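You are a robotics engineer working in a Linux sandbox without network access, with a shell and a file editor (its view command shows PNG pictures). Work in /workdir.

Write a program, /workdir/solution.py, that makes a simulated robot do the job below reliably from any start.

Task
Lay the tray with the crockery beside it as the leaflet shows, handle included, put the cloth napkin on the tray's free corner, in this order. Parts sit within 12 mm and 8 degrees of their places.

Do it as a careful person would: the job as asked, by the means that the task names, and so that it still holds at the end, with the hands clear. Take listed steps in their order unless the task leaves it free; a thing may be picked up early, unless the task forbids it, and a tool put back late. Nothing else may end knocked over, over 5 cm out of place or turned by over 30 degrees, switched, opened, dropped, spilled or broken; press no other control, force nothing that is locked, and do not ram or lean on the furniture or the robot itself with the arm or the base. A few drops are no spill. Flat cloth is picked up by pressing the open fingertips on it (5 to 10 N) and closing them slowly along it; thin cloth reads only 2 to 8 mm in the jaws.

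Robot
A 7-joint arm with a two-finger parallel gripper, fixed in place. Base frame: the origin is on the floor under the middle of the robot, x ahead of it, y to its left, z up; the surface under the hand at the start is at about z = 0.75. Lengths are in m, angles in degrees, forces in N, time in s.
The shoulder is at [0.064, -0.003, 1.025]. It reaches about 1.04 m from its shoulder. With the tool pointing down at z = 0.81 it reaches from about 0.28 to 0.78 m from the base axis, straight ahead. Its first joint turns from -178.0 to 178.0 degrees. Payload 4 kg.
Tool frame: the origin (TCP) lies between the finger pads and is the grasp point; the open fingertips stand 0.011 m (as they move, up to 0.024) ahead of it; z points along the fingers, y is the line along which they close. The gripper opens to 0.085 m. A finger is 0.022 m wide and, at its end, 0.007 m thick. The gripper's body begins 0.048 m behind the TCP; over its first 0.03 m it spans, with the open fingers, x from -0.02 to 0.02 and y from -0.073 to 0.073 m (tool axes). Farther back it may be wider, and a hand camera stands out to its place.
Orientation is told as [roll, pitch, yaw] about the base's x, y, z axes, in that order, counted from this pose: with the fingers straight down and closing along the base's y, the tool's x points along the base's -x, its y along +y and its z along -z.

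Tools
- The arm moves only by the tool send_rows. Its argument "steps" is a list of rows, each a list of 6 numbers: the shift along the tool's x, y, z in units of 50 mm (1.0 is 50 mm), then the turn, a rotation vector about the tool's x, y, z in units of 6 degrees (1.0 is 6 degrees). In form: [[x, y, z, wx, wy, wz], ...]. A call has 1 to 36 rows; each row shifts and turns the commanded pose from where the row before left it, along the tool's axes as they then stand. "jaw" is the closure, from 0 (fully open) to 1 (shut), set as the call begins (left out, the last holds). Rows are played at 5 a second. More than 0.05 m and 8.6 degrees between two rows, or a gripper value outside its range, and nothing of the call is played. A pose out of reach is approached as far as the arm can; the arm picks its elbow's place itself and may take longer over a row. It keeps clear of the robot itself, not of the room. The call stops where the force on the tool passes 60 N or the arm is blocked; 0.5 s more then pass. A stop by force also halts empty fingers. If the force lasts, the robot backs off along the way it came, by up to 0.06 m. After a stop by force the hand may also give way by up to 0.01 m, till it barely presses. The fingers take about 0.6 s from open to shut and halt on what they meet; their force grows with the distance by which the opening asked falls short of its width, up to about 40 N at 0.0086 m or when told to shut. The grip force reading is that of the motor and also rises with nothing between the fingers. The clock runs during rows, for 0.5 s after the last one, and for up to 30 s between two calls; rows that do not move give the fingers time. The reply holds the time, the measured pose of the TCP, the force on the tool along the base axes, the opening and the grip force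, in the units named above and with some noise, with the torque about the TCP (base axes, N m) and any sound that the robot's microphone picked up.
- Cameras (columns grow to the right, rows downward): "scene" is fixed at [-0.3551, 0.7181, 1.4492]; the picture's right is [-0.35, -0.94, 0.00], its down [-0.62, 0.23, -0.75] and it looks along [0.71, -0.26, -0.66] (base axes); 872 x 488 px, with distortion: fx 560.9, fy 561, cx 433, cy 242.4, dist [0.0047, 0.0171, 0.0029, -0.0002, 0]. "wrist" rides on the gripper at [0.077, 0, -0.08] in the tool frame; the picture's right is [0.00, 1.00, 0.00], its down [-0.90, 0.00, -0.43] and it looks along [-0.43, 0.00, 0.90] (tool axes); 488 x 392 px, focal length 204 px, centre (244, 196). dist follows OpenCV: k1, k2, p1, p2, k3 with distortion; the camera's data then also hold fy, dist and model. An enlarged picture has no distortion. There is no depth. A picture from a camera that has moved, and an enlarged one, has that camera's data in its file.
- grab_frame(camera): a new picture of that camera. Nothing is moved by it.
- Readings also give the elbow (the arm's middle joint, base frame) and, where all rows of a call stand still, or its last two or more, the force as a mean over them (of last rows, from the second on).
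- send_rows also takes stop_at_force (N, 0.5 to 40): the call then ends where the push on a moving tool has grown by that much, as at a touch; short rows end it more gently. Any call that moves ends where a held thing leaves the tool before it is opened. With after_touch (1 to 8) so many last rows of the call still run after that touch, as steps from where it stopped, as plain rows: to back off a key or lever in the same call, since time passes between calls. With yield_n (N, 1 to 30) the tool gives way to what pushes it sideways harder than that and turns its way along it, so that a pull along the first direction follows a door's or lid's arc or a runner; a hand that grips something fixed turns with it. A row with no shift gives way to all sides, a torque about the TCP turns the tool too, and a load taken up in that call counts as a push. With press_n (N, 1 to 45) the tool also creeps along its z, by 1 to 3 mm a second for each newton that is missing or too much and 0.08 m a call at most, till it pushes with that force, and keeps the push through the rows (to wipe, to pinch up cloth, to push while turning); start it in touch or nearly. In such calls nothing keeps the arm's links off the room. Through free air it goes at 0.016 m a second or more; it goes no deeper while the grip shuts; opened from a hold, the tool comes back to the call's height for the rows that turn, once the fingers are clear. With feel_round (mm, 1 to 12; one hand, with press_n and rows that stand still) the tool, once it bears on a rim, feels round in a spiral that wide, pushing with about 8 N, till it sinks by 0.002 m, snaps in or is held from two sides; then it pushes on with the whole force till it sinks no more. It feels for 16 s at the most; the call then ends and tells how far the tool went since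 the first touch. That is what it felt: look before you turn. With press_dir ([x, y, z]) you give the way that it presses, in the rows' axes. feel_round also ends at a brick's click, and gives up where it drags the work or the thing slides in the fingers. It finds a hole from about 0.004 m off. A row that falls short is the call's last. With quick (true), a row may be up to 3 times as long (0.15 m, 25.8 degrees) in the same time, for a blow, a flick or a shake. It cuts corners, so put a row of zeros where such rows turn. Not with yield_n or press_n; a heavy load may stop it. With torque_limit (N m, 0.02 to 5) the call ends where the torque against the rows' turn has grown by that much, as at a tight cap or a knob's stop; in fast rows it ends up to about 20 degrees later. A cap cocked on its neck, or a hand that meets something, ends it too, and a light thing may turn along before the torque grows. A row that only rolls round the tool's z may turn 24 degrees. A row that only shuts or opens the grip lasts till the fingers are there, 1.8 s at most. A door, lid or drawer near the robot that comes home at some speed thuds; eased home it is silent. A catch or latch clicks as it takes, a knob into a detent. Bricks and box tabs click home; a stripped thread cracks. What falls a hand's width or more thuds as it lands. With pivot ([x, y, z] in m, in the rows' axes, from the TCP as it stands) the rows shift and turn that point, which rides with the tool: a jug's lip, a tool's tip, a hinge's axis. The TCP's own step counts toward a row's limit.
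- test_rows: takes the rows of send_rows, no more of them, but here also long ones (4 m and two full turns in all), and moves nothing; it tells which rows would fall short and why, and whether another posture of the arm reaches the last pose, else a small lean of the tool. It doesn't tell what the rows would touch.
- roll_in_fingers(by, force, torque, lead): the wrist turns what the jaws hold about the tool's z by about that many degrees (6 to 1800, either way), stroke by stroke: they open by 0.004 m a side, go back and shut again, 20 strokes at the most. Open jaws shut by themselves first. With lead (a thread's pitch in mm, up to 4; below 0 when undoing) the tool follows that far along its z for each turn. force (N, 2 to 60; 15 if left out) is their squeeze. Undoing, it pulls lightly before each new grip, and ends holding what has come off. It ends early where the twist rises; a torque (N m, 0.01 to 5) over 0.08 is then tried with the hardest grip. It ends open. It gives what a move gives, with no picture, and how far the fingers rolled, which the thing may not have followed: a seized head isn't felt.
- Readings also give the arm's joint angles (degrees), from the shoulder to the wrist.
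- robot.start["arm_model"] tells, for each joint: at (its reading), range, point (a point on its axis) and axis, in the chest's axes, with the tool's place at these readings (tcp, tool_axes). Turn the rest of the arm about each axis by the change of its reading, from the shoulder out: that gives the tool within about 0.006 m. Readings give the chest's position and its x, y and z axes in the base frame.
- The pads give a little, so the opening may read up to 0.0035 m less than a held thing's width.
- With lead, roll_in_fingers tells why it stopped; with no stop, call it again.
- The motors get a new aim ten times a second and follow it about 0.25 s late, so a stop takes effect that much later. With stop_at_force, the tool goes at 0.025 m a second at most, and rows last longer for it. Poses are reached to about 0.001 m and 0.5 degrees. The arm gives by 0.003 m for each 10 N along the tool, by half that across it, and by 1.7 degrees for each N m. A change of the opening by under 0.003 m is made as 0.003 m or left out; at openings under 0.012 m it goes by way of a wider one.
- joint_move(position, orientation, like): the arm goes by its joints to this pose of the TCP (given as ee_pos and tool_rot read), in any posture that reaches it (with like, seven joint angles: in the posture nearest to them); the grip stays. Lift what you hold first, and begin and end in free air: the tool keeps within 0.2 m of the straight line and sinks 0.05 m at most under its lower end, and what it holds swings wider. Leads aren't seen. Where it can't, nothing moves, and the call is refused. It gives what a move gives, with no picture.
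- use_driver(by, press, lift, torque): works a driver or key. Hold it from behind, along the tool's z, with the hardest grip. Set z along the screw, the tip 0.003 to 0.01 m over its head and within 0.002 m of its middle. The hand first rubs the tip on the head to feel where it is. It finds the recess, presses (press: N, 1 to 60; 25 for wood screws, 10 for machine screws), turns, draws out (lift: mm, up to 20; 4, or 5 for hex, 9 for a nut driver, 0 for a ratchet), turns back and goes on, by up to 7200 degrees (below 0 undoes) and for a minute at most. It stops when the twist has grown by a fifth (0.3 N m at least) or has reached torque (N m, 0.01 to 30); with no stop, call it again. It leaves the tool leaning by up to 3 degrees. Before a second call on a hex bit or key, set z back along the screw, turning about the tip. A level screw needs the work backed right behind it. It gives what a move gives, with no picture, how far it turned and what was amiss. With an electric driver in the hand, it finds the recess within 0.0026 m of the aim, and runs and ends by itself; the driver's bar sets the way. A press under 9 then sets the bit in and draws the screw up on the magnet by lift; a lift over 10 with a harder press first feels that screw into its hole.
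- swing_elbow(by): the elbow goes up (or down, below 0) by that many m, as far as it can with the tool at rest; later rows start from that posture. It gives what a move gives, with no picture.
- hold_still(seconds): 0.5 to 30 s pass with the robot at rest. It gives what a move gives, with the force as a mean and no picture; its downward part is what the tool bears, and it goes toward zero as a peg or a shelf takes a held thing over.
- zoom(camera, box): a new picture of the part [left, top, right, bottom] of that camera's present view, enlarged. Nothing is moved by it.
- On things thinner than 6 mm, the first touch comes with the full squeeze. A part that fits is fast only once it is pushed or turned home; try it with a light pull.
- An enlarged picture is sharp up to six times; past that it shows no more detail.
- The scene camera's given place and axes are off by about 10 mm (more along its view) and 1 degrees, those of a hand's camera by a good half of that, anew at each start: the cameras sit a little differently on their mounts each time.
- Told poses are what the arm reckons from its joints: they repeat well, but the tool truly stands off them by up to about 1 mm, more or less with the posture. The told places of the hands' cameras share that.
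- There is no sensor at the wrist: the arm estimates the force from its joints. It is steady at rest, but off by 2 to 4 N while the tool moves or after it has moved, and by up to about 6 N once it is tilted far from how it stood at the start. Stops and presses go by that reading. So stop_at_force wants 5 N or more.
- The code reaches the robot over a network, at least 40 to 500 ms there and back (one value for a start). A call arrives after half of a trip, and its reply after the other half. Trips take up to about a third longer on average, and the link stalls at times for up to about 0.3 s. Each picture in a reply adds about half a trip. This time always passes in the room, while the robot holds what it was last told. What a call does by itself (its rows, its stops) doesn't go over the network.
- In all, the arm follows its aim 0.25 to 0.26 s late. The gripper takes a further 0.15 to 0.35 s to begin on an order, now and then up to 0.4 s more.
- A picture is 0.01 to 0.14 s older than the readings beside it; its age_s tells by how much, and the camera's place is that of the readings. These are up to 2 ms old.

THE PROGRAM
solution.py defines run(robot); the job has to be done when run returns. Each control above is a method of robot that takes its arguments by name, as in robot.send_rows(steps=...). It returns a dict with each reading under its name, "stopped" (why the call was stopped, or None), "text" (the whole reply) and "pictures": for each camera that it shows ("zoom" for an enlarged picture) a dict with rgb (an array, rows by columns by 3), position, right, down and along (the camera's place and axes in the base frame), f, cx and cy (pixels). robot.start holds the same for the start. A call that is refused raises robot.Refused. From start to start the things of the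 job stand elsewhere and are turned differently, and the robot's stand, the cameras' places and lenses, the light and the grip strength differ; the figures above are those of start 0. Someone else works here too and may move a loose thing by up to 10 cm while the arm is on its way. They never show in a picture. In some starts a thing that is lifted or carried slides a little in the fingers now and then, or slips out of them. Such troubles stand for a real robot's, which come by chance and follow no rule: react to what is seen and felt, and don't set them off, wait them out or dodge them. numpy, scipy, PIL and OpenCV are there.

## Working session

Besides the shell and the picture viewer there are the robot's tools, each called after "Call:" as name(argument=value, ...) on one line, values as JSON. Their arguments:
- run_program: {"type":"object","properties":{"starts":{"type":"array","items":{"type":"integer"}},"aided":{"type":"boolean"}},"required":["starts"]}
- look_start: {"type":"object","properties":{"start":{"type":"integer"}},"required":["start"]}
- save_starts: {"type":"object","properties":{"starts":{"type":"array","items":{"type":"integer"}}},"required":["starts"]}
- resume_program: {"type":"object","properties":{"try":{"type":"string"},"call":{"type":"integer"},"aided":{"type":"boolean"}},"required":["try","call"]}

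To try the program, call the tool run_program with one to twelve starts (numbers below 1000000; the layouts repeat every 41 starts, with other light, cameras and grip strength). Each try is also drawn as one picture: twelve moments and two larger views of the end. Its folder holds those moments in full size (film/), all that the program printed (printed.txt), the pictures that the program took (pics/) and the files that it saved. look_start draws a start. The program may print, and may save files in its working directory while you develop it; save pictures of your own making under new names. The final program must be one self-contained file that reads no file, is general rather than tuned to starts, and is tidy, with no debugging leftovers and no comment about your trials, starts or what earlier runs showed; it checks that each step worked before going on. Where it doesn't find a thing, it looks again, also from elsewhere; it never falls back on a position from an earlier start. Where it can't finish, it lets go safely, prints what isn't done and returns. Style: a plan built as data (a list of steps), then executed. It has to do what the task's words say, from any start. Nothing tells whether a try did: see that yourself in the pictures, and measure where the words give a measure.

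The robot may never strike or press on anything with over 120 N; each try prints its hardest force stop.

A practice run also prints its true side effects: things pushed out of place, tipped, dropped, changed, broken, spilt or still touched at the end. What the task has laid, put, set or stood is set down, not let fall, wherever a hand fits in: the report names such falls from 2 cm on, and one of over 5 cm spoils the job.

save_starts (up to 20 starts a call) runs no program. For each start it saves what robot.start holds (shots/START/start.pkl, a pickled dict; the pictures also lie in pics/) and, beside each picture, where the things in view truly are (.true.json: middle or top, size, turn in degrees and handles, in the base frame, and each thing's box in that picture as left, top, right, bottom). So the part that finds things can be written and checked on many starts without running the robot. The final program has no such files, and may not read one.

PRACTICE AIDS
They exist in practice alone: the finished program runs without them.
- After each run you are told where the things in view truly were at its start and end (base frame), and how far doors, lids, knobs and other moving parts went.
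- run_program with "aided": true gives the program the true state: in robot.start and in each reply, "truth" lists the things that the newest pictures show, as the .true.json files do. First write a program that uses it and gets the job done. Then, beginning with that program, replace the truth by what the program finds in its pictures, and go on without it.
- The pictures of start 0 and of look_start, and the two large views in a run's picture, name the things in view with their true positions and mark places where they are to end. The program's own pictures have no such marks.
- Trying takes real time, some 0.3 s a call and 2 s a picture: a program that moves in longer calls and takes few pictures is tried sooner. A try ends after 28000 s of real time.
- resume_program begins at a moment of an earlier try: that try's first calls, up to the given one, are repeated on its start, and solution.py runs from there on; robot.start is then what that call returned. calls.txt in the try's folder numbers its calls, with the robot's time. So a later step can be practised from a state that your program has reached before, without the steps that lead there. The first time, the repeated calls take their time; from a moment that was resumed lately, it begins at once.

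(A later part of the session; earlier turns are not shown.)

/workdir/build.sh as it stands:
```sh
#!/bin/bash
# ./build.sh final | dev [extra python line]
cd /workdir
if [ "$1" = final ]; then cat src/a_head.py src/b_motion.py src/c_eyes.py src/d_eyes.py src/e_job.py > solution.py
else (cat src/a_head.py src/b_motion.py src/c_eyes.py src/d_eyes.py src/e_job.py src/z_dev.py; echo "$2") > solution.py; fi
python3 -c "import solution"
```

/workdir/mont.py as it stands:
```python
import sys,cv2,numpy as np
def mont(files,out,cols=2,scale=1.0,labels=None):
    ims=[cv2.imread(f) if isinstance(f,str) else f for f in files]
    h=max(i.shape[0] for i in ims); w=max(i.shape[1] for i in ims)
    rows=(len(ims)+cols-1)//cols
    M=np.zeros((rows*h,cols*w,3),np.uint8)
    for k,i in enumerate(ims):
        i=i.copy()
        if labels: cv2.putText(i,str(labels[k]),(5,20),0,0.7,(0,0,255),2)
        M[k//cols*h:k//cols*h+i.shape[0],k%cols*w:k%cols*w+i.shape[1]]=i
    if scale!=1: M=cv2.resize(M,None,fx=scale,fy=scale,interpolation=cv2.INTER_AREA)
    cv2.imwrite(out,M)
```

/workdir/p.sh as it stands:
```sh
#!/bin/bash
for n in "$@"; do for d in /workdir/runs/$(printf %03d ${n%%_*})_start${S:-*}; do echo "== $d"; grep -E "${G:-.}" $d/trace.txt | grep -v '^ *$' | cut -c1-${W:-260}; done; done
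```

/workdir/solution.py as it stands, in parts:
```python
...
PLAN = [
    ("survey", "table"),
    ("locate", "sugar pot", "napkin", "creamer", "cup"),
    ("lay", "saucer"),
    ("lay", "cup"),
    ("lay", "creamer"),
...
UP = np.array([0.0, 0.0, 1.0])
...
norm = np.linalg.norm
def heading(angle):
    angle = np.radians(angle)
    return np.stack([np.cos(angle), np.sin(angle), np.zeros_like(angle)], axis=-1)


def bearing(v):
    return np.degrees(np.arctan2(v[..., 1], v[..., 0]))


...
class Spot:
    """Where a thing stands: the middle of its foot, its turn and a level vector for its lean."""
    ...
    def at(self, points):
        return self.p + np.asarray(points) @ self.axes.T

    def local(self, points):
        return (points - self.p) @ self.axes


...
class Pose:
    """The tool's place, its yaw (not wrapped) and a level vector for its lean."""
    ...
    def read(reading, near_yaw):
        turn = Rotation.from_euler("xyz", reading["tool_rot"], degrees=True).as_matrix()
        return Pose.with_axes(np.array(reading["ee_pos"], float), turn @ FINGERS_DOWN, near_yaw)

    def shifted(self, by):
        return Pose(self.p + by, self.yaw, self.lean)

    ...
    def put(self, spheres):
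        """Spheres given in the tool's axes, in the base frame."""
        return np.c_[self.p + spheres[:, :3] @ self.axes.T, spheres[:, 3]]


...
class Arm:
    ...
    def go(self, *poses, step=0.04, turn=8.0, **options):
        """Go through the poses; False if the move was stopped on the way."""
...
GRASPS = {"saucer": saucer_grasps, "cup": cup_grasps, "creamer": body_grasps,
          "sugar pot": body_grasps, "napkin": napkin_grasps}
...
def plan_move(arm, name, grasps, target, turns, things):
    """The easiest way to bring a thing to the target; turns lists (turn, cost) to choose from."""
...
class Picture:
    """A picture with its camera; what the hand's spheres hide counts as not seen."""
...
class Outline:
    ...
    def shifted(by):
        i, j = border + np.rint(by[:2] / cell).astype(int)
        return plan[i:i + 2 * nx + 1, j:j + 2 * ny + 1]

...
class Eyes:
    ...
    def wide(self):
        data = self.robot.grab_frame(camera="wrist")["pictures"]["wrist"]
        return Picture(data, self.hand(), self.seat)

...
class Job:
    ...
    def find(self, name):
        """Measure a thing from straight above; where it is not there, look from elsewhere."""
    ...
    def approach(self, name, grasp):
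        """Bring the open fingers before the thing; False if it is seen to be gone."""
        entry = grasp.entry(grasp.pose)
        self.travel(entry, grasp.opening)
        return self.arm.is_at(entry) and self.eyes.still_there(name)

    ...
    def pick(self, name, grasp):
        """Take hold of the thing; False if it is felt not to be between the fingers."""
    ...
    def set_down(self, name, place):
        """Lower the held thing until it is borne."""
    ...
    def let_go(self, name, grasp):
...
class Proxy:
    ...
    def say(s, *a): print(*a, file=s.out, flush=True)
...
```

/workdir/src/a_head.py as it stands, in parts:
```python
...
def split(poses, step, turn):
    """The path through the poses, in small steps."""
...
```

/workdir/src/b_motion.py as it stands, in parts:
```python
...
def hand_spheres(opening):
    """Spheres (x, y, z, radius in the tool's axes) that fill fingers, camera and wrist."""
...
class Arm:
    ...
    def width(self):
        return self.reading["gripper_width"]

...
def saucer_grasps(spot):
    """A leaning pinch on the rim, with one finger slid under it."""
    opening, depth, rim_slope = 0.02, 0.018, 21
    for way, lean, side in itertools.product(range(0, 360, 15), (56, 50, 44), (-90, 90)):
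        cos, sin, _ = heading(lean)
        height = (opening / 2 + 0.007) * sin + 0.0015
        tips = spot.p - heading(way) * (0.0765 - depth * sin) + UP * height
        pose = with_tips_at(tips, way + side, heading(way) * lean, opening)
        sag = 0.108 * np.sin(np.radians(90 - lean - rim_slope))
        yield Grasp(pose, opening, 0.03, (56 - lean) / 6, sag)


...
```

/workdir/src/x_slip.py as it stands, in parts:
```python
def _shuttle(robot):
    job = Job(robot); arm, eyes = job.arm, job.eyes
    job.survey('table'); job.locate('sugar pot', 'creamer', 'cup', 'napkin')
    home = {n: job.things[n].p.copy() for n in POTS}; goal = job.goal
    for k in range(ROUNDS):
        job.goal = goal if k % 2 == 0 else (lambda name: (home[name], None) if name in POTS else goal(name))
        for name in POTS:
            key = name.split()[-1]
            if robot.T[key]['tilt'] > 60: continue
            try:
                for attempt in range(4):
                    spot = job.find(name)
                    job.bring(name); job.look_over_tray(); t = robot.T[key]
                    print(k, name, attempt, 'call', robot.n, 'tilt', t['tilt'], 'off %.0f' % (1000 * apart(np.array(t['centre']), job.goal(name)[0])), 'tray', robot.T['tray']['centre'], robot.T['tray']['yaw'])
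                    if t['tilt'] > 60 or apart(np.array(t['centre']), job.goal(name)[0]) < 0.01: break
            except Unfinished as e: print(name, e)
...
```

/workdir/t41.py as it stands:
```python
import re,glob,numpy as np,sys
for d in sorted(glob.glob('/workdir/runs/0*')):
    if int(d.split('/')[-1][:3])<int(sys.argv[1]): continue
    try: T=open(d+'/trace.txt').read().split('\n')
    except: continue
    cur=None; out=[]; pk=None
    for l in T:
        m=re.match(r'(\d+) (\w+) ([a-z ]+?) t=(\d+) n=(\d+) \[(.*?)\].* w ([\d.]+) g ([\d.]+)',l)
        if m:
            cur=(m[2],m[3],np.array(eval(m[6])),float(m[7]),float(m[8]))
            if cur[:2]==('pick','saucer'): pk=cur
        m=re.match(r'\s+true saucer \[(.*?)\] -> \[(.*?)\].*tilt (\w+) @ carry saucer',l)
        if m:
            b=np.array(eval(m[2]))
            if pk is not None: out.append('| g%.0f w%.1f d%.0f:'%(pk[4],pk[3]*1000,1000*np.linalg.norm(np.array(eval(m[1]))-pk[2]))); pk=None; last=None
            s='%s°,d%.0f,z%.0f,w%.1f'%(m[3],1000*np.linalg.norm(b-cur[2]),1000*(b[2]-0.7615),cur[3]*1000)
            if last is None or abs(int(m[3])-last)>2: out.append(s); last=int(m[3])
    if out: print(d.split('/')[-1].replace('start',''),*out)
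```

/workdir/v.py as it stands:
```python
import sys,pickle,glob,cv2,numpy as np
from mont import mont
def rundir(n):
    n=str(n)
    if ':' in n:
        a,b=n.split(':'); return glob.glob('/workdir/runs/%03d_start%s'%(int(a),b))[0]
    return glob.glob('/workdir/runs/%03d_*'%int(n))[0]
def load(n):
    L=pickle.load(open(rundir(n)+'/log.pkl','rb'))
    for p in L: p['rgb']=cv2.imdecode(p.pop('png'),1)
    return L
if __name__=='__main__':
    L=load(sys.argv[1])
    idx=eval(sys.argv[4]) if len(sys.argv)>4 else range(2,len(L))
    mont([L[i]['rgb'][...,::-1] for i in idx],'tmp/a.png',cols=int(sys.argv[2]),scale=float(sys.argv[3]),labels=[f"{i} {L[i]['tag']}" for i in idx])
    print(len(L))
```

```bash
cd /workdir && python3 v.py 29:1161 3 0.9 "range(14,20)"; python3 t41.py 20 | cut -c1-200
```

```text
20
020_14 | g37 w6.5 d84: 14°,d85,z45,w4.3
020_22 | g39 w5.4 d86: 14°,d86,z44,w3.7
020_28 | g32 w5.7 d85: 14°,d86,z45,w3.5
020_40 | g40 w5.6 d85: 14°,d87,z44,w3.9
020_8 | g35 w6.0 d84: 0°,d109,z-0,w0.0 | g34 w5.6 d86: 14°,d87,z46,w3.6
020_9 | g28 w6.0 d85: 14°,d87,z46,w3.9
022_11 | g20 w6.4 d87: 15°,d88,z44,w4.3
022_14 | g36 w6.5 d85: 20°,d87,z47,w3.6 | g37 w6.5 d85: 14°,d85,z45,w4.3
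022_40 | g39 w5.6 d88: 14°,d88,z42,w3.9
022_5 | g36 w7.6 d85: 20°,d86,z49,w4.0
023_14 | g36 w6.5 d85: 14°,d86,z45,w4.3
023_22 | g40 w5.4 d85: 14°,d86,z46,w3.7
023_31 | g34 w6.3 d86: 14°,d87,z46,w4.6
023_40 | g40 w5.9 d86: 14°,d87,z44,w3.9
023_5 | g35 w6.1 d85: 14°,d86,z45,w4.3
023_8 | g35 w5.6 d85: 14°,d87,z45,w4.0
025_13 | g21 w6.5 d85: 18°,d92,z38,w4.3 | g21 w6.0 d86: 15°,d87,z45,w4.0
025_14 | g36 w6.5 d85: 14°,d85,z45,w4.3
025_8 | g35 w5.6 d85: 14°,d86,z46,w4.0
027_43 | g34 w6.5 d84: 14°,d85,z46,w4.2
027_47 | g21 w6.1 d85: 14°,d86,z47,w3.4
027_52 | g40 w5.3 d86: 13°,d88,z45,w3.5
027_58 | g21 w6.5 d86: 15°,d87,z46,w4.3
029_1025 | g22 w6.5 d85: 14°,d87,z46,w4.4
029_1030 | g31 w6.5 d86: 14°,d87,z47,w4.3
029_1035 | g28 w6.4 d84: 14°,d85,z47,w4.4
029_1109 | g41 w5.9 d85: 14°,d86,z45,w3.8
029_1114 | g24 w6.7 d85: 14°,d86,z47,w4.5
029_1119 | g39 w6.0 d86: 14°,d88,z45,w4.4
029_1151 | g36 w6.5 d85: 14°,d85,z45,w4.4
029_1156 | g32 w5.5 d86: 14°,d86,z47,w4.0
029_1161 | g23 w6.4 d85: 31°,d97,z22,w4.5
029_1193 | g19 w5.6 d85: 14°,d87,z47,w3.6
029_1198 | g38 w5.7 d86: 14°,d87,z45,w3.6
029_1203 | g20 w6.7 d86: 14°,d87,z46,w4.3
```

```bash
cd /workdir && cat src/x_slip.py && cat > src/x_sau.py <<'EOF'


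# ---- practice: hold the saucer and the cup at several depths and take pictures
def _hold(self, name):
    arm = self.arm
    for back in (0.0, 0.004, 0.007, 0.010, 0.012):
        spot = self.find(name)
        target = spot.p.copy()
        move = plan_move(arm, name, GRASPS[name](spot), target, [(0, 0)], self.things)
        g = move.grasp
        if not self.approach(name, g):
            continue
        if name == 'saucer':
            out = (g.pose.p - spot.p) * (1, 1, 0); out /= norm(out)
            by = out * back
        else:
            by = -g.pose.ahead * back
        g.pose = g.pose.shifted(by)
        if not self.pick(name, g):
            continue
        arm.robot.tag = 'gripped %s %.0f' % (name, back * 1000)
        self.eyes.wide()
        arm.go(move.route[0].shifted(by), step=0.014)
        arm.robot.tag = 'held %s %.0f' % (name, back * 1000)
        self.eyes.wide()
        arm.robot.say('HELD', name, back, arm.robot.T[name]['centre'], arm.robot.T[name]['tilt'], arm.width)
        self.set_down(name, move.place.shifted(by))
        self.let_go(name, g)
Job.hold = _hold
PLAN[1:] = [("locate", "sugar pot", "napkin", "creamer", "cup"), ("hold", "saucer"), ("hold", "cup")]
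EOF
./build.sh dev && cat src/x_sau.py >> solution.py && python3 -c "import solution"
```

```text
def _shuttle(robot):
    job = Job(robot); arm, eyes = job.arm, job.eyes
    job.survey('table'); job.locate('sugar pot', 'creamer', 'cup', 'napkin')
    home = {n: job.things[n].p.copy() for n in POTS}; goal = job.goal
    for k in range(ROUNDS):
        job.goal = goal if k % 2 == 0 else (lambda name: (home[name], None) if name in POTS else goal(name))
        for name in POTS:
            key = name.split()[-1]
            if robot.T[key]['tilt'] > 60: continue
            try:
                for attempt in range(4):
                    spot = job.find(name)
                    job.bring(name); job.look_over_tray(); t = robot.T[key]
                    print(k, name, attempt, 'call', robot.n, 'tilt', t['tilt'], 'off %.0f' % (1000 * apart(np.array(t['centre']), job.goal(name)[0])), 'tray', robot.T['tray']['centre'], robot.T['tray']['yaw'])
                    if t['tilt'] > 60 or apart(np.array(t['centre']), job.goal(name)[0]) < 0.01: break
            except Unfinished as e: print(name, e)
_run = _shuttle
```

Call:
run_program(starts=[1161,1025,1114,1198], aided=true)

```text
start 1161: the program ran to its end; ended at 278 s after 178 calls; force stops 0; side effects: none; picture: runs/030_start1161/film.png
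truly, at the start (base frame, m): saucer middle [0.683, 0.302, 0.761], turned 129.0 degrees; coffee cup middle [0.281, 0.704, 0.784], turned 86.0 degrees; steel creamer middle [0.149, 0.553, 0.777], turned -53.0 degrees; small sugar pot middle [0.502, 0.209, 0.778], turned -61.0 degrees; cloth napkin middle [0.403, 0.322, 0.752], its own corners [[0.324, 0.33, 0.751], [0.331, 0.316, 0.753], [0.332, 0.322, 0.753], [0.33, 0.325, 0.755]], 28% lying open; tray's free corner top [0.52, 0.401, 0.754], turned -44.0 degrees
truly, at the end (base frame, m): saucer middle [0.677, 0.3, 0.761], turned 136.0 degrees; coffee cup middle [0.275, 0.708, 0.784], turned 93.0 degrees; steel creamer middle [0.149, 0.553, 0.777], turned -53.0 degrees; small sugar pot middle [0.502, 0.209, 0.778], turned -61.0 degrees; cloth napkin middle [0.403, 0.322, 0.752], its own corners [[0.324, 0.33, 0.751], [0.331, 0.316, 0.753], [0.332, 0.322, 0.753], [0.33, 0.325, 0.755]], 28% lying open; tray's free corner top [0.52, 0.401, 0.754], turned -44.0 degrees; wooden tray middle [0.485, 0.483, 0.757], turned -44.0 degrees; leaflet middle [0.72, 0.594, 0.883], turned -41.0 degrees
The tray is laid and the napkin lies on its free corner.

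start 1025: the program ran to its end; ended at 255 s after 178 calls; force stops 0; side effects: none; picture: runs/030_start1025/film.png
truly, at the start (base frame, m): saucer middle [0.508, 0.349, 0.761], turned 141.0 degrees; coffee cup middle [0.166, 0.761, 0.784], turned -50.0 degrees; steel creamer middle [0.07, 0.696, 0.777], turned -31.0 degrees; small sugar pot middle [0.385, 0.28, 0.778], turned -24.0 degrees; cloth napkin middle [0.296, 0.428, 0.752], its own corners [[0.218, 0.436, 0.751], [0.224, 0.422, 0.753], [0.226, 0.428, 0.753], [0.224, 0.431, 0.755]], 28% lying open; tray's free corner top [0.414, 0.508, 0.754], turned -44.0 degrees
truly, at the end (base frame, m): saucer middle [0.506, 0.346, 0.761], turned 146.0 degrees; coffee cup middle [0.172, 0.77, 0.784], turned -49.0 degrees; steel creamer middle [0.07, 0.696, 0.777], turned -31.0 degrees; small sugar pot middle [0.385, 0.28, 0.778], turned -24.0 degrees; cloth napkin middle [0.296, 0.428, 0.752], its own corners [[0.218, 0.436, 0.751], [0.224, 0.422, 0.753], [0.226, 0.428, 0.753], [0.224, 0.431, 0.755]], 28% lying open; tray's free corner top [0.414, 0.508, 0.754], turned -44.0 degrees; wooden tray middle [0.379, 0.589, 0.757], turned -44.0 degrees; leaflet middle [0.52, 0.783, 0.883], turned -48.0 degrees
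The tray is laid and the napkin lies on its free corner.

start 1114: the program ran to its end; ended at 341 s after 178 calls; force stops 0; side effects: none; picture: runs/030_start1114/film.png
truly, at the start (base frame, m): saucer middle [0.613, 0.336, 0.761], turned -54.0 degrees; coffee cup middle [0.301, 0.767, 0.784], turned 58.0 degrees; steel creamer middle [0.167, 0.647, 0.777], turned -48.0 degrees; small sugar pot middle [0.525, 0.243, 0.778], turned -49.0 degrees; cloth napkin middle [0.402, 0.393, 0.752], its own corners [[0.324, 0.401, 0.751], [0.331, 0.387, 0.753], [0.332, 0.392, 0.753], [0.33, 0.396, 0.755]], 28% lying open; tray's free corner top [0.52, 0.472, 0.754], turned -44.0 degrees; wooden tray middle [0.485, 0.554, 0.757], turned -44.0 degrees
truly, at the end (base frame, m): saucer middle [0.611, 0.323, 0.761], turned -49.0 degrees; coffee cup middle [0.297, 0.772, 0.784], turned 63.0 degrees; steel creamer middle [0.167, 0.647, 0.777], turned -48.0 degrees; small sugar pot middle [0.525, 0.243, 0.778], turned -49.0 degrees; cloth napkin middle [0.402, 0.393, 0.752], its own corners [[0.324, 0.401, 0.751], [0.331, 0.387, 0.753], [0.332, 0.392, 0.753], [0.33, 0.396, 0.755]], 28% lying open; tray's free corner top [0.52, 0.472, 0.754], turned -44.0 degrees; wooden tray middle [0.485, 0.554, 0.757], turned -44.0 degrees; leaflet middle [0.653, 0.732, 0.883], turned -44.0 degrees
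The tray is laid and the napkin lies on its free corner.

start 1198: the program ran to its end; ended at 289 s after 174 calls; force stops 0; side effects: none; picture: runs/030_start1198/film.png
truly, at the start (base frame, m): saucer middle [0.505, 0.343, 0.761], turned 37.0 degrees; coffee cup middle [0.138, 0.736, 0.784], turned -95.0 degrees; steel creamer middle [0.013, 0.626, 0.777], turned -28.0 degrees; small sugar pot middle [0.362, 0.229, 0.778], turned -68.0 degrees; cloth napkin middle [0.261, 0.393, 0.752], its own corners [[0.183, 0.401, 0.751], [0.189, 0.387, 0.753], [0.191, 0.392, 0.753], [0.188, 0.396, 0.755]], 28% lying open; tray's free corner top [0.379, 0.472, 0.754], turned -44.0 degrees
truly, at the end (base frame, m): saucer middle [0.513, 0.344, 0.761], turned 34.0 degrees; coffee cup middle [0.143, 0.741, 0.784], turned -97.0 degrees; steel creamer middle [0.013, 0.626, 0.777], turned -28.0 degrees; small sugar pot middle [0.362, 0.229, 0.778], turned -68.0 degrees; cloth napkin middle [0.261, 0.393, 0.752], its own corners [[0.183, 0.401, 0.751], [0.189, 0.387, 0.753], [0.191, 0.392, 0.753], [0.188, 0.396, 0.755]], 28% lying open; tray's free corner top [0.379, 0.472, 0.754], turned -44.0 degrees; wooden tray middle [0.343, 0.554, 0.757], turned -44.0 degrees; leaflet middle [0.572, 0.683, 0.883], turned -41.0 degrees
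The tray is laid and the napkin lies on its free corner.
```

```bash
cd /workdir && G="HELD" ./p.sh 30; python3 - <<'EOF'
from v import *
L=load('30:1161')
idx=[i for i,p in enumerate(L) if p['tag'].startswith('held saucer') ]
L2=load('30:1198'); idx2=[i for i,p in enumerate(L2) if p['tag'].startswith('held saucer') ]
ims=[L[i] for i in idx]+[L2[i] for i in idx2]
mont([p['rgb'][...,::-1] for p in ims],'tmp/a.png',cols=4,scale=0.8,labels=[p['tag']+' '+str(p['truth']['saucer']['tilt']) for p in ims])
print(idx,idx2)
EOF
```

```text
== /workdir/runs/030_start1025
HELD saucer 0.0 [0.507, 0.347, 0.807] 15 0.004
HELD saucer 0.004 [0.507, 0.344, 0.803] 16 0.0044
HELD saucer 0.007 [0.507, 0.341, 0.794] 21 0.0044
HELD saucer 0.01 [0.507, 0.332, 0.783] 31 0.0044
HELD saucer 0.012 [0.507, 0.33, 0.783] 31 0.004
HELD cup 0.0 [0.167, 0.762, 0.83] 1 0.0072
HELD cup 0.004 [0.167, 0.765, 0.83] 1 0.0072
HELD cup 0.007 [0.17, 0.766, 0.83] 0 0.0072
HELD cup 0.01 [0.171, 0.767, 0.83] 0 0.0072
HELD cup 0.012 [0.173, 0.769, 0.83] 0 0.0072
== /workdir/runs/030_start1114
HELD saucer 0.0 [0.613, 0.329, 0.787] 29 0.0077
HELD saucer 0.004 [0.614, 0.337, 0.802] 16 0.0038
HELD saucer 0.007 [0.611, 0.326, 0.762] 0 0.0
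HELD saucer 0.01 [0.607, 0.309, 0.782] 31 0.0045
HELD saucer 0.012 [0.607, 0.307, 0.782] 31 0.0038
HELD cup 0.0 [0.298, 0.768, 0.831] 1 0.0067
HELD cup 0.004 [0.3, 0.769, 0.83] 1 0.0067
HELD cup 0.007 [0.299, 0.77, 0.83] 1 0.0067
HELD cup 0.01 [0.299, 0.771, 0.832] 1 0.0067
HELD cup 0.012 [0.299, 0.77, 0.831] 1 0.007
== /workdir/runs/030_start1161
HELD saucer 0.0 [0.68, 0.299, 0.782] 30 0.0048
HELD saucer 0.004 [0.684, 0.308, 0.803] 15 0.0045
HELD saucer 0.007 [0.682, 0.297, 0.761] 0 0.0
HELD saucer 0.01 [0.673, 0.285, 0.782] 30 0.0045
HELD saucer 0.012 [0.671, 0.285, 0.782] 31 0.0039
HELD cup 0.0 [0.279, 0.704, 0.831] 1 0.0067
HELD cup 0.004 [0.277, 0.704, 0.832] 0 0.0067
HELD cup 0.007 [0.278, 0.706, 0.83] 0 0.0067
HELD cup 0.01 [0.276, 0.706, 0.829] 0 0.0067
HELD cup 0.012 [0.275, 0.707, 0.83] 0 0.0067
== /workdir/runs/030_start1198
HELD saucer 0.0 [0.505, 0.341, 0.806] 14 0.0039
HELD saucer 0.004 [0.508, 0.336, 0.804] 14 0.0039
HELD saucer 0.007 [0.51, 0.334, 0.801] 15 0.0036
HELD saucer 0.01 [0.512, 0.326, 0.786] 27 0.0039
HELD cup 0.0 [0.139, 0.736, 0.832] 2 0.0063
HELD cup 0.004 [0.141, 0.737, 0.833] 2 0.0063
HELD cup 0.007 [0.143, 0.74, 0.831] 0 0.0069
HELD cup 0.01 [0.142, 0.74, 0.83] 0 0.0063
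HELD cup 0.012 [0.143, 0.74, 0.832] 0 0.0063
[18, 23, 28, 33, 38] [18, 23, 28, 33]
```

View /workdir/tmp/a.png

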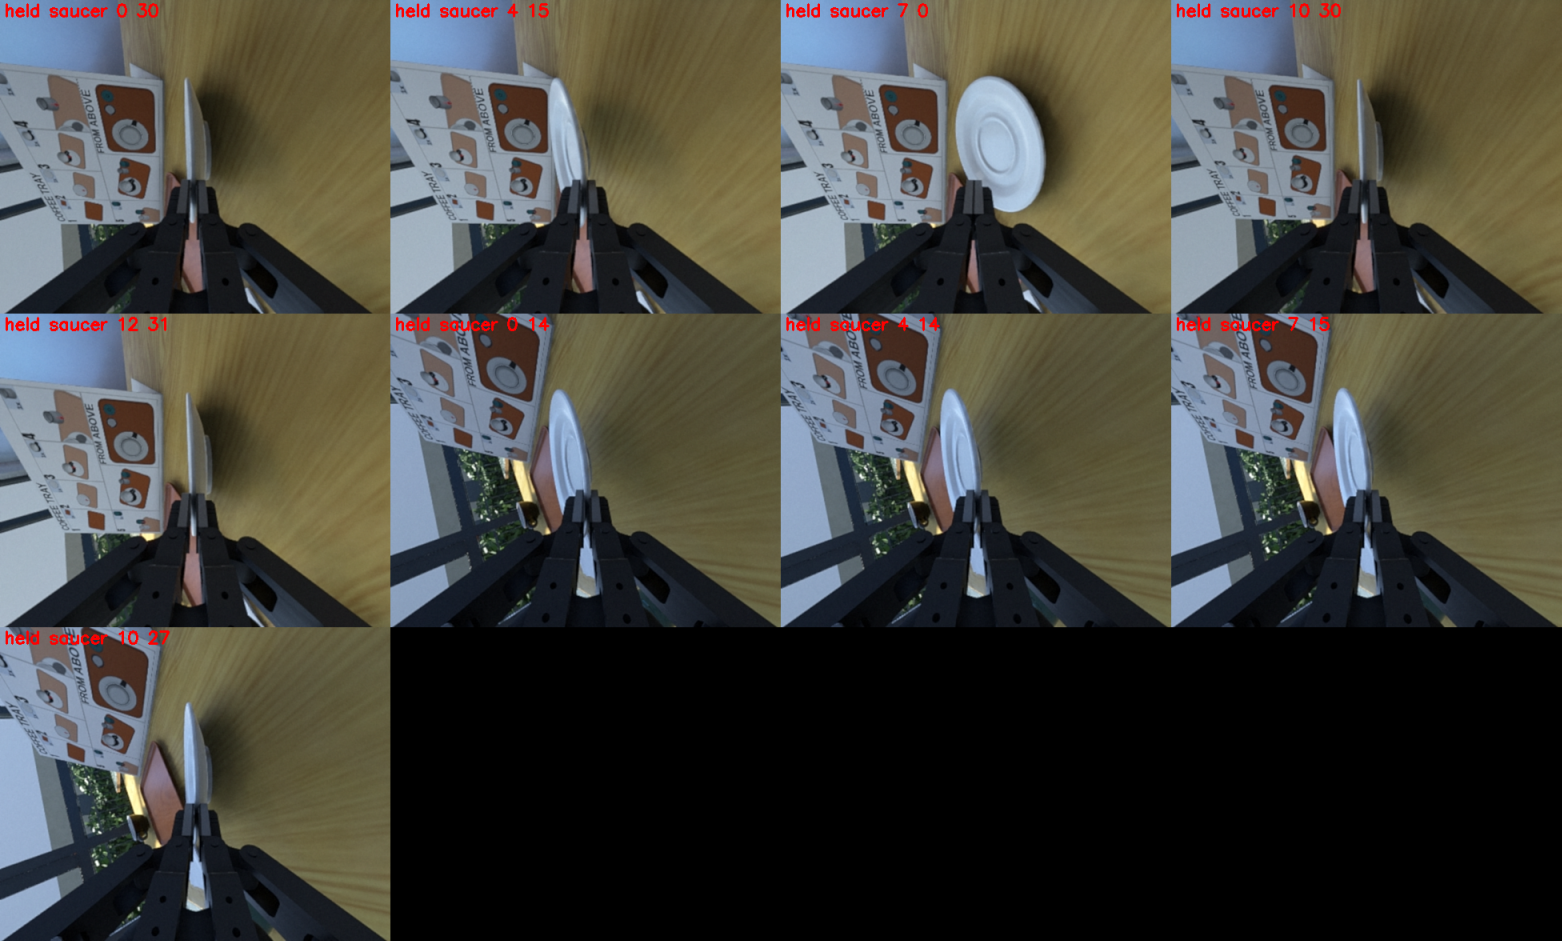

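```bash
cd /workdir && sed -i 's/for back in (0.0, 0.004, 0.007, 0.010, 0.012)/for back in (-0.005, -0.008, -0.003, 0.0, 0.006, 0.008)/; s/, ("hold", "cup")\]/]/' src/x_sau.py && ./build.sh dev && cat src/x_sau.py >> solution.py && python3 -c "import solution"; python3 - <<'EOF'
from v import *
L=load('30:1161')
L2=load('30:1114')
ims=[L[17],L[18],L[23],L2[18],L2[23]]
mont([p['rgb'][60:300,150:340,::-1] for p in ims],'tmp/a.png',cols=5,scale=1.7,labels=[p['tag']+' '+str(p['truth']['saucer']['tilt']) for p in ims])
EOF
```

```text
(no output)
```

Call:
run_program(starts=[1161,1114,13,8], aided=true)

```text
start 1161: the program ran to its end; ended at 179 s after 108 calls; force stops 0; side effects: none; picture: runs/031_start1161/film.png
truly, at the start (base frame, m): saucer middle [0.683, 0.302, 0.761], turned 129.0 degrees; coffee cup middle [0.281, 0.704, 0.784], turned 86.0 degrees; steel creamer middle [0.149, 0.553, 0.777], turned -53.0 degrees; small sugar pot middle [0.502, 0.209, 0.778], turned -61.0 degrees; cloth napkin middle [0.403, 0.322, 0.752], its own corners [[0.324, 0.33, 0.751], [0.331, 0.316, 0.753], [0.332, 0.322, 0.753], [0.33, 0.325, 0.755]], 28% lying open; tray's free corner top [0.52, 0.401, 0.754], turned -44.0 degrees
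truly, at the end (base frame, m): saucer middle [0.715, 0.368, 0.761], turned 131.0 degrees; coffee cup middle [0.281, 0.704, 0.784], turned 86.0 degrees; steel creamer middle [0.149, 0.553, 0.777], turned -53.0 degrees; small sugar pot middle [0.502, 0.209, 0.778], turned -61.0 degrees; cloth napkin middle [0.403, 0.322, 0.752], its own corners [[0.324, 0.33, 0.751], [0.331, 0.316, 0.753], [0.332, 0.322, 0.753], [0.33, 0.325, 0.755]], 28% lying open; tray's free corner top [0.52, 0.401, 0.754], turned -44.0 degrees; wooden tray middle [0.485, 0.483, 0.757], turned -44.0 degrees; leaflet middle [0.72, 0.594, 0.883], turned -41.0 degrees
The tray is laid and the napkin lies on its free corner.

start 1114: the program ran to its end; ended at 230 s after 114 calls; force stops 0; side effects: none; picture: runs/031_start1114/film.png
truly, at the start (base frame, m): saucer middle [0.613, 0.336, 0.761], turned -54.0 degrees; coffee cup middle [0.301, 0.767, 0.784], turned 58.0 degrees; steel creamer middle [0.167, 0.647, 0.777], turned -48.0 degrees; small sugar pot middle [0.525, 0.243, 0.778], turned -49.0 degrees; cloth napkin middle [0.402, 0.393, 0.752], its own corners [[0.324, 0.401, 0.751], [0.331, 0.387, 0.753], [0.332, 0.392, 0.753], [0.33, 0.396, 0.755]], 28% lying open; tray's free corner top [0.52, 0.472, 0.754], turned -44.0 degrees; wooden tray middle [0.485, 0.554, 0.757], turned -44.0 degrees
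truly, at the end (base frame, m): saucer middle [0.62, 0.343, 0.761], turned -51.0 degrees; coffee cup middle [0.301, 0.767, 0.784], turned 58.0 degrees; steel creamer middle [0.167, 0.647, 0.777], turned -48.0 degrees; small sugar pot middle [0.525, 0.243, 0.778], turned -49.0 degrees; cloth napkin middle [0.402, 0.393, 0.752], its own corners [[0.324, 0.401, 0.751], [0.331, 0.387, 0.753], [0.332, 0.392, 0.753], [0.33, 0.396, 0.755]], 28% lying open; tray's free corner top [0.52, 0.472, 0.754], turned -44.0 degrees; wooden tray middle [0.485, 0.554, 0.757], turned -44.0 degrees
The tray is laid and the napkin lies on its free corner.

start 13: the program ran to its end; ended at 213 s after 114 calls; force stops 0; side effects: none; picture: runs/031_start13/film.png
truly, at the start (base frame, m): saucer middle [0.683, 0.302, 0.761], turned 129.0 degrees; coffee cup middle [0.281, 0.704, 0.784], turned 86.0 degrees; steel creamer middle [0.149, 0.553, 0.777], turned -53.0 degrees; small sugar pot middle [0.502, 0.209, 0.778], turned -61.0 degrees; cloth napkin middle [0.403, 0.322, 0.752], its own corners [[0.324, 0.33, 0.751], [0.331, 0.316, 0.753], [0.332, 0.322, 0.753], [0.33, 0.325, 0.755]], 28% lying open; tray's free corner top [0.52, 0.401, 0.754], turned -44.0 degrees; wooden tray middle [0.485, 0.483, 0.757], turned -44.0 degrees
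truly, at the end (base frame, m): saucer middle [0.683, 0.307, 0.761], turned 132.0 degrees; coffee cup middle [0.281, 0.704, 0.784], turned 86.0 degrees; steel creamer middle [0.149, 0.553, 0.777], turned -53.0 degrees; small sugar pot middle [0.502, 0.209, 0.778], turned -61.0 degrees; cloth napkin middle [0.403, 0.322, 0.752], its own corners [[0.324, 0.33, 0.751], [0.331, 0.316, 0.753], [0.332, 0.322, 0.753], [0.33, 0.325, 0.755]], 28% lying open; tray's free corner top [0.52, 0.401, 0.754], turned -44.0 degrees; wooden tray middle [0.485, 0.483, 0.757], turned -44.0 degrees; leaflet middle [0.72, 0.594, 0.883], turned -41.0 degrees
The tray is laid and the napkin lies on its free corner.

start 8: the program ran to its end; ended at 185 s after 108 calls; force stops 0; side effects: none; picture: runs/031_start8/film.png
truly, at the start (base frame, m): saucer middle [0.551, 0.384, 0.761], turned -46.0 degrees; coffee cup middle [0.118, 0.733, 0.784], turned 175.0 degrees; steel creamer middle [0.014, 0.645, 0.777], turned -42.0 degrees; small sugar pot middle [0.363, 0.243, 0.778], turned -69.0 degrees; cloth napkin middle [0.261, 0.393, 0.752], its own corners [[0.183, 0.401, 0.751], [0.189, 0.387, 0.753], [0.191, 0.392, 0.753], [0.188, 0.396, 0.755]], 28% lying open; tray's free corner top [0.379, 0.472, 0.754], turned -44.0 degrees
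truly, at the end (base frame, m): saucer middle [0.641, 0.394, 0.761], turned -53.0 degrees; coffee cup middle [0.118, 0.733, 0.784], turned 175.0 degrees; steel creamer middle [0.014, 0.645, 0.777], turned -42.0 degrees; small sugar pot middle [0.363, 0.243, 0.778], turned -69.0 degrees; cloth napkin middle [0.261, 0.393, 0.752], its own corners [[0.183, 0.401, 0.751], [0.189, 0.387, 0.753], [0.191, 0.392, 0.753], [0.188, 0.396, 0.755]], 28% lying open; tray's free corner top [0.379, 0.472, 0.754], turned -44.0 degrees; wooden tray middle [0.343, 0.554, 0.757], turned -44.0 degrees; leaflet middle [0.554, 0.73, 0.883], turned -42.0 degrees
The tray is laid and the napkin lies on its free corner.
```

View /workdir/tmp/a.png

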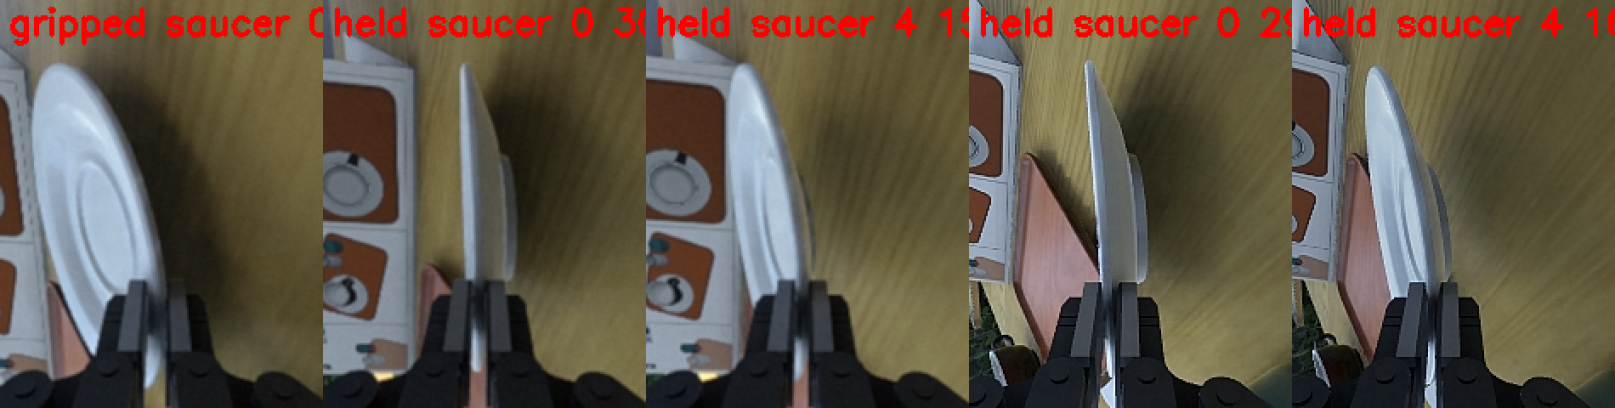

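```bash
cd /workdir && G="HELD|STOP|PICK" W=150 ./p.sh 31; G="pick saucer|true saucer" S=8 W=170 ./p.sh 31 | head -24
```

```text
== /workdir/runs/031_start1114
PICK ('saucer', True, 'lean', [14.0, 54.0, 0.0], 'cost 0.0')
HELD saucer -0.005 [0.615, 0.339, 0.801] 16 0.0045
PICK ('saucer', True, 'lean', [14.0, 54.0, 0.0], 'cost 0.0')
HELD saucer -0.008 [0.616, 0.342, 0.808] 14 0.0038
PICK ('saucer', True, 'lean', [14.0, 54.0, 0.0], 'cost 0.0')
HELD saucer -0.003 [0.617, 0.341, 0.808] 14 0.0038
PICK ('saucer', True, 'lean', [14.0, 54.0, 0.0], 'cost 0.0')
HELD saucer 0.0 [0.618, 0.342, 0.807] 14 0.0038
PICK ('saucer', True, 'lean', [14.0, 54.0, 0.0], 'cost 0.0')
HELD saucer 0.006 [0.618, 0.337, 0.8] 16 0.0038
PICK ('saucer', True, 'lean', [14.0, 54.0, 0.0], 'cost 0.0')
HELD saucer 0.008 [0.617, 0.328, 0.782] 31 0.0048
== /workdir/runs/031_start1161
PICK ('saucer', True, 'lean', [40.0, 40.0, 0.0], 'cost 0.0')
HELD saucer -0.008 [0.702, 0.361, 0.808] 14 0.0045
PICK ('saucer', True, 'lean', [48.0, 28.0, 0.0], 'cost 0.0')
HELD saucer -0.003 [0.699, 0.36, 0.782] 31 0.0045
PICK ('saucer', True, 'lean', [48.0, 28.0, 0.0], 'cost 0.0')
HELD saucer 0.0 [0.711, 0.365, 0.808] 14 0.0036
PICK ('saucer', True, 'lean', [48.0, 28.0, 0.0], 'cost 0.0')
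HELD saucer 0.006 [0.709, 0.364, 0.801] 17 0.0039
PICK ('saucer', True, 'lean', [48.0, 28.0, 0.0], 'cost 0.0')
HELD saucer 0.008 [0.7, 0.358, 0.784] 31 0.0048
== /workdir/runs/031_start13
PICK ('saucer', True, 'lean', [28.0, 48.0, 0.0], 'cost 0.0')
HELD saucer -0.005 [0.682, 0.303, 0.808] 14 0.0043
PICK ('saucer', True, 'lean', [28.0, 48.0, 0.0], 'cost 0.0')
HELD saucer -0.008 [0.685, 0.305, 0.809] 14 0.0043
PICK ('saucer', True, 'lean', [28.0, 48.0, 0.0], 'cost 0.0')
HELD saucer -0.003 [0.682, 0.302, 0.809] 14 0.0043
PICK ('saucer', True, 'lean', [28.0, 48.0, 0.0], 'cost 0.0')
HELD saucer 0.0 [0.682, 0.301, 0.806] 14 0.0043
PICK ('saucer', True, 'lean', [28.0, 48.0, 0.0], 'cost 0.0')
HELD saucer 0.006 [0.678, 0.294, 0.787] 28 0.0056
PICK ('saucer', True, 'lean', [28.0, 48.0, 0.0], 'cost 0.0')
HELD saucer 0.008 [0.675, 0.292, 0.783] 31 0.0048
== /workdir/runs/031_start8
PICK ('saucer', True, 'lean', [56.0, 0.0, 0.0], 'cost 0.0')
HELD saucer -0.008 [0.648, 0.391, 0.802] 15 0.0044
PICK ('saucer', True, 'lean', [56.0, 0.0, 0.0], 'cost 0.0')
HELD saucer -0.003 [0.653, 0.392, 0.8] 15 0.0044
PICK ('saucer', True, 'lean', [56.0, 0.0, 0.0], 'cost 0.0')
HELD saucer 0.0 [0.653, 0.395, 0.805] 14 0.0044
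PICK ('saucer', True, 'lean', [56.0, 0.0, 0.0], 'cost 0.0')
88 gripped saucer 6 t=152 n=5 [0.5664, 0.394, 0.8409] F [2.2, 0.3, -1.3] w 0.0 g 28.5 q [74, 52, 26, 103, 96, 26, -63] STOP stopped in row 5: the held
HELD saucer 0.006 [0.641, 0.395, 0.761] 0 0.0
PICK ('saucer', True, 'lean', [56.0, 0.0, 0.0], 'cost 0.0')
HELD saucer 0.008 [0.635, 0.392, 0.801] 16 0.004
== /workdir/runs/031_start8
     true saucer [0.551, 0.384, 0.761] -> [0.611, 0.389, 0.761] yaw -46.0 -> -48.0 tilt 0 @ approach saucer
     true saucer [0.611, 0.389, 0.761] -> [0.64, 0.391, 0.761] yaw -48.0 -> -47.0 tilt 0 @ approach saucer
37 pick saucer t=67 n=8 [0.5647, 0.391, 0.7796] F [0.9, 0.6, -0.2] w 0.0204 g 0.1 q [68, 58, 16, 102, 104, 34, -71]  
38 pick saucer t=69 n=4 [0.5662, 0.3917, 0.7842] F [0.2, 0.0, 5.2] w 0.006 g 35.4 q [69, 59, 17, 102, 105, 36, -72]  
     true saucer [0.64, 0.391, 0.761] -> [0.643, 0.391, 0.764] yaw -47.0 -> -48.0 tilt 5 @ pick saucer
     true saucer [0.643, 0.391, 0.764] -> [0.648, 0.392, 0.802] yaw -48.0 -> -49.0 tilt 15 @ gripped saucer -8
     true saucer [0.648, 0.391, 0.802] -> [0.65, 0.392, 0.763] yaw -49.0 -> -49.0 tilt 3 @ set_down saucer
     true saucer [0.65, 0.392, 0.763] -> [0.65, 0.393, 0.762] yaw -49.0 -> -49.0 tilt 0 @ let_go saucer
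53 pick saucer t=95 n=7 [0.5703, 0.3927, 0.7803] F [-0.6, 0.1, -1.1] w 0.0204 g 0.1 q [69, 59, 18, 101, 104, 33, -71]  
54 pick saucer t=97 n=4 [0.5714, 0.3931, 0.7835] F [0.9, -0.4, 1.4] w 0.006 g 35.1 q [70, 59, 19, 102, 105, 34, -74]  
     true saucer [0.649, 0.393, 0.761] -> [0.652, 0.393, 0.764] yaw -49.0 -> -49.0 tilt 4 @ pick saucer
     true saucer [0.652, 0.393, 0.764] -> [0.653, 0.392, 0.801] yaw -49.0 -> -50.0 tilt 15 @ gripped saucer -3
     true saucer [0.653, 0.392, 0.8] -> [0.657, 0.394, 0.763] yaw -50.0 -> -50.0 tilt 3 @ set_down saucer
     true saucer [0.657, 0.394, 0.763] -> [0.657, 0.394, 0.761] yaw -50.0 -> -50.0 tilt 0 @ let_go saucer
69 pick saucer t=121 n=6 [0.5752, 0.3945, 0.7794] F [-0.1, -0.3, -1.3] w 0.0204 g 0.2 q [71, 60, 22, 100, 103, 30, -72]  
70 pick saucer t=123 n=4 [0.5758, 0.3952, 0.7825] F [0.6, -1.3, 1.2] w 0.006 g 35.3 q [71, 60, 23, 100, 103, 30, -73]  
     true saucer [0.657, 0.394, 0.761] -> [0.658, 0.395, 0.763] yaw -50.0 -> -50.0 tilt 3 @ pick saucer
     true saucer [0.658, 0.395, 0.763] -> [0.653, 0.394, 0.805] yaw -50.0 -> -50.0 tilt 14 @ gripped saucer 0
     true saucer [0.653, 0.395, 0.805] -> [0.656, 0.396, 0.765] yaw -50.0 -> -51.0 tilt 6 @ set_down saucer
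     true saucer [0.656, 0.396, 0.765] -> [0.655, 0.396, 0.763] yaw -51.0 -> -51.0 tilt 3 @ let_go saucer
     true saucer [0.655, 0.396, 0.763] -> [0.654, 0.395, 0.761] yaw -51.0 -> -49.0 tilt 0 @ let_go saucer
85 pick saucer t=147 n=6 [0.5666, 0.3964, 0.7803] F [1.5, 1.2, -1.7] w 0.0196 g 0.1 q [73, 60, 24, 101, 103, 28, -73]  
86 pick saucer t=149 n=4 [0.5663, 0.3963, 0.7808] F [1.6, 0.0, 0.5] w 0.0056 g 34.6 q [73, 60, 24, 101, 102, 29, -73]  
```

```bash
cd /workdir && cat > t42.py <<'EOF'
import sys
from v import *
for s in sys.argv[1:]:
    L=load(s); out=[]
    for i,p in enumerate(L):
        if p['tag'].startswith('gripped saucer'):
            before=np.array(L[i-1]['truth']['saucer']['centre']); 
            after=[q for q in L[i+2:] if q['tag'].startswith('find')]
            if not after: continue
            after=np.array(after[0]['truth']['saucer']['centre'])
            u=(before-p['reading']['ee_pos'])[:2]; u/=np.linalg.norm(u); d=(after-before)[:2]*1000
            h=L[i+1]; c=np.array(h['truth']['saucer']['centre'])
            out.append('%s: d%.0f %d° net %.0f/%.0f'%(p['tag'].split()[-1],1000*np.linalg.norm(c-h['reading']['ee_pos']),h['truth']['saucer']['tilt'],d@u,u[0]*d[1]-u[1]*d[0]))
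    print(s,' | '.join(out))
EOF
python3 t42.py 31:1161 31:1114 31:13 31:8 30:1161 30:1025 30:1114 30:1198
```

```text
31:1161 -8: d80 14° net 1/-1 | -3: d95 31° net 11/-1 | 0: d87 14° net 1/0 | 6: d92 17° net 0/0
31:1114 -5: d89 16° net 8/-2 | -8: d80 14° net 1/-2 | -3: d84 14° net 1/0 | 0: d86 14° net -0/-2 | 6: d92 16° net -1/1
31:13 -5: d84 14° net 2/0 | -8: d81 14° net -1/-1 | -3: d84 14° net 1/1 | 0: d87 14° net 0/0 | 6: d93 28° net -1/1
31:8 -8: d89 15° net 9/2 | -3: d90 15° net 8/1 | 0: d85 14° net -3/1 | 6: d109 0° net -13/-0
30:1161 0: d96 30° net 9/1 | 4: d90 15° net 1/-1 | 7: d109 0° net -13/-1 | 10: d97 30° net -0/2 | 12: d98 31° net -1/3
30:1025 0: d87 15° net -1/0 | 4: d90 16° net 1/-0 | 7: d94 21° net 0/0 | 10: d95 31° net -1/1 | 12: d97 31° net -2/1
30:1114 0: d93 29° net 7/-1 | 4: d91 16° net -1/1 | 7: d107 0° net -16/0 | 10: d96 31° net -1/-0 | 12: d97 31° net -2/-1
30:1198 0: d88 14° net -2/-1 | 4: d91 14° net 0/-2 | 7: d94 15° net -1/-3 | 10: d96 27° net 0/-2
```

```bash
cd /workdir && sed -i 's/opening, depth, rim_slope = 0.02, 0.018, 21/opening, depth, rim_slope = 0.02, 0.026, 21/' src/b_motion.py && ./build.sh dev && cat > t43.py <<'EOF'
import sys,glob
from v import *
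import solution as S
from solution import *
def held(runs):
    for d in sorted(sum((glob.glob('runs/%03d_start*'%r) for r in runs),[])):
        s='%d:%s'%(int(d[5:8]),d.split('start')[1])
        for i,p in enumerate(load(s)):
            if p['tag'].startswith(('held saucer','carry saucer')) and p['cam']=='wrist':
                pose=Pose.read(p['reading'],0); w=p['reading']['gripper_width']
                if w<0.002: continue
                yield s,i,p,pose,Picture(p,pose.put(hand_spheres(w)),p['seat'])
if __name__=='__main__':
    for s,i,p,pose,pic in held([30,31]):
        t=p['truth']['saucer']; way=bearing(pose.ahead); sp=Spot(np.array(t['centre']),way,-heading(way)*t['tilt']); sp=Spot(sp.at(-UP*0.0115),way,sp.lean)
        print(s,i,p['tag'][5:],'tilt',t['tilt'],'lean %.0f'%norm(pose.lean),(sp.local(pose.p)*1000).round(), (sp.local(pose.p+0.025*pose.ahead)*1000).round())
EOF
python3 t43.py | sort -k6,6n | awk '{print}' | head -60
```

```text
30:1198 18 saucer 0 tilt 14 lean 55 [-87.   1.  26.] [-63.   1.  17.]
30:1198 23 saucer 4 tilt 14 lean 55 [-90.   3.  27.] [-66.   3.  18.]
31:1114 23 saucer -8 tilt 14 lean 55 [-79.   0.  23.] [-56.   0.  14.]
31:1114 28 saucer -3 tilt 14 lean 55 [-83.  -0.  24.] [-59.  -0.  16.]
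31:1114 33 saucer 0 tilt 14 lean 55 [-85.   0.  25.] [-62.   0.  16.]
31:1161 22 saucer -8 tilt 14 lean 55 [-79.   1.  24.] [-55.   1.  15.]
31:1161 32 saucer 0 tilt 14 lean 56 [-86.   1.  24.] [-62.   1.  15.]
31:13 18 saucer -5 tilt 14 lean 55 [-83.   1.  24.] [-59.   1.  15.]
31:13 23 saucer -8 tilt 14 lean 55 [-80.   2.  23.] [-56.   2.  14.]
31:13 28 saucer -3 tilt 14 lean 55 [-83.   1.  24.] [-59.   1.  15.]
31:13 33 saucer 0 tilt 14 lean 55 [-85.   1.  26.] [-62.   1.  17.]
31:8 32 saucer 0 tilt 14 lean 55 [-84.  -1.  25.] [-61.  -1.  16.]
30:1025 18 saucer 0 tilt 15 lean 55 [-86.  -1.  24.] [-62.  -1.  16.]
30:1161 23 saucer 4 tilt 15 lean 56 [-89.   1.  27.] [-66.   1.  18.]
30:1198 28 saucer 7 tilt 15 lean 55 [-92.   3.  27.] [-69.   3.  19.]
31:8 22 saucer -8 tilt 15 lean 55 [-88.   1.  25.] [-64.   1.  16.]
31:8 27 saucer -3 tilt 15 lean 55 [-89.  -0.  27.] [-65.  -0.  18.]
30:1025 23 saucer 4 tilt 16 lean 56 [-89.  -1.  26.] [-65.  -1.  18.]
30:1114 23 saucer 4 tilt 16 lean 55 [-89.   0.  27.] [-66.   0.  19.]
31:1114 18 saucer -5 tilt 16 lean 55 [-88.   3.  26.] [-65.   3.  18.]
31:1114 38 saucer 6 tilt 16 lean 55 [-91.   0.  28.] [-67.   0.  20.]
31:8 42 saucer 8 tilt 16 lean 55 [-92.   2.  26.] [-68.   2.  18.]
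31:1161 37 saucer 6 tilt 17 lean 56 [-91.   1.  26.] [-67.   1.  18.]
30:1025 28 saucer 7 tilt 21 lean 55 [-93.  -0.  25.] [-68.  -0.  20.]
30:1198 33 saucer 10 tilt 27 lean 56 [-95.   3.  24.] [-71.   3.  21.]
31:13 38 saucer 6 tilt 28 lean 55 [-92.   2.  23.] [-68.   2.  20.]
30:1114 18 saucer 0 tilt 29 lean 55 [-93.   2.  22.] [-68.   2.  20.]
30:1161 18 saucer 0 tilt 30 lean 55 [-95.   1.  23.] [-70.   1.  21.]
30:1161 33 saucer 10 tilt 30 lean 56 [-96.  -0.  24.] [-71.  -0.  22.]
30:1025 33 saucer 10 tilt 31 lean 56 [-95.  -1.  22.] [-70.  -1.  20.]
30:1025 38 saucer 12 tilt 31 lean 56 [-96.  -0.  22.] [-71.  -0.  21.]
30:1114 33 saucer 10 tilt 31 lean 56 [-96.   0.  23.] [-71.   0.  21.]
30:1114 38 saucer 12 tilt 31 lean 56 [-97.  -0.  23.] [-72.  -0.  22.]
30:1161 38 saucer 12 tilt 31 lean 56 [-97.  -0.  22.] [-72.  -0.  21.]
31:1114 43 saucer 8 tilt 31 lean 55 [-96.   0.  22.] [-71.   0.  20.]
31:1161 27 saucer -3 tilt 31 lean 55 [-94.   2.  22.] [-69.   2.  21.]
31:1161 42 saucer 8 tilt 31 lean 55 [-93.   1.  21.] [-69.   1.  19.]
31:13 43 saucer 8 tilt 31 lean 56 [-95.   0.  21.] [-70.   0.  20.]
```

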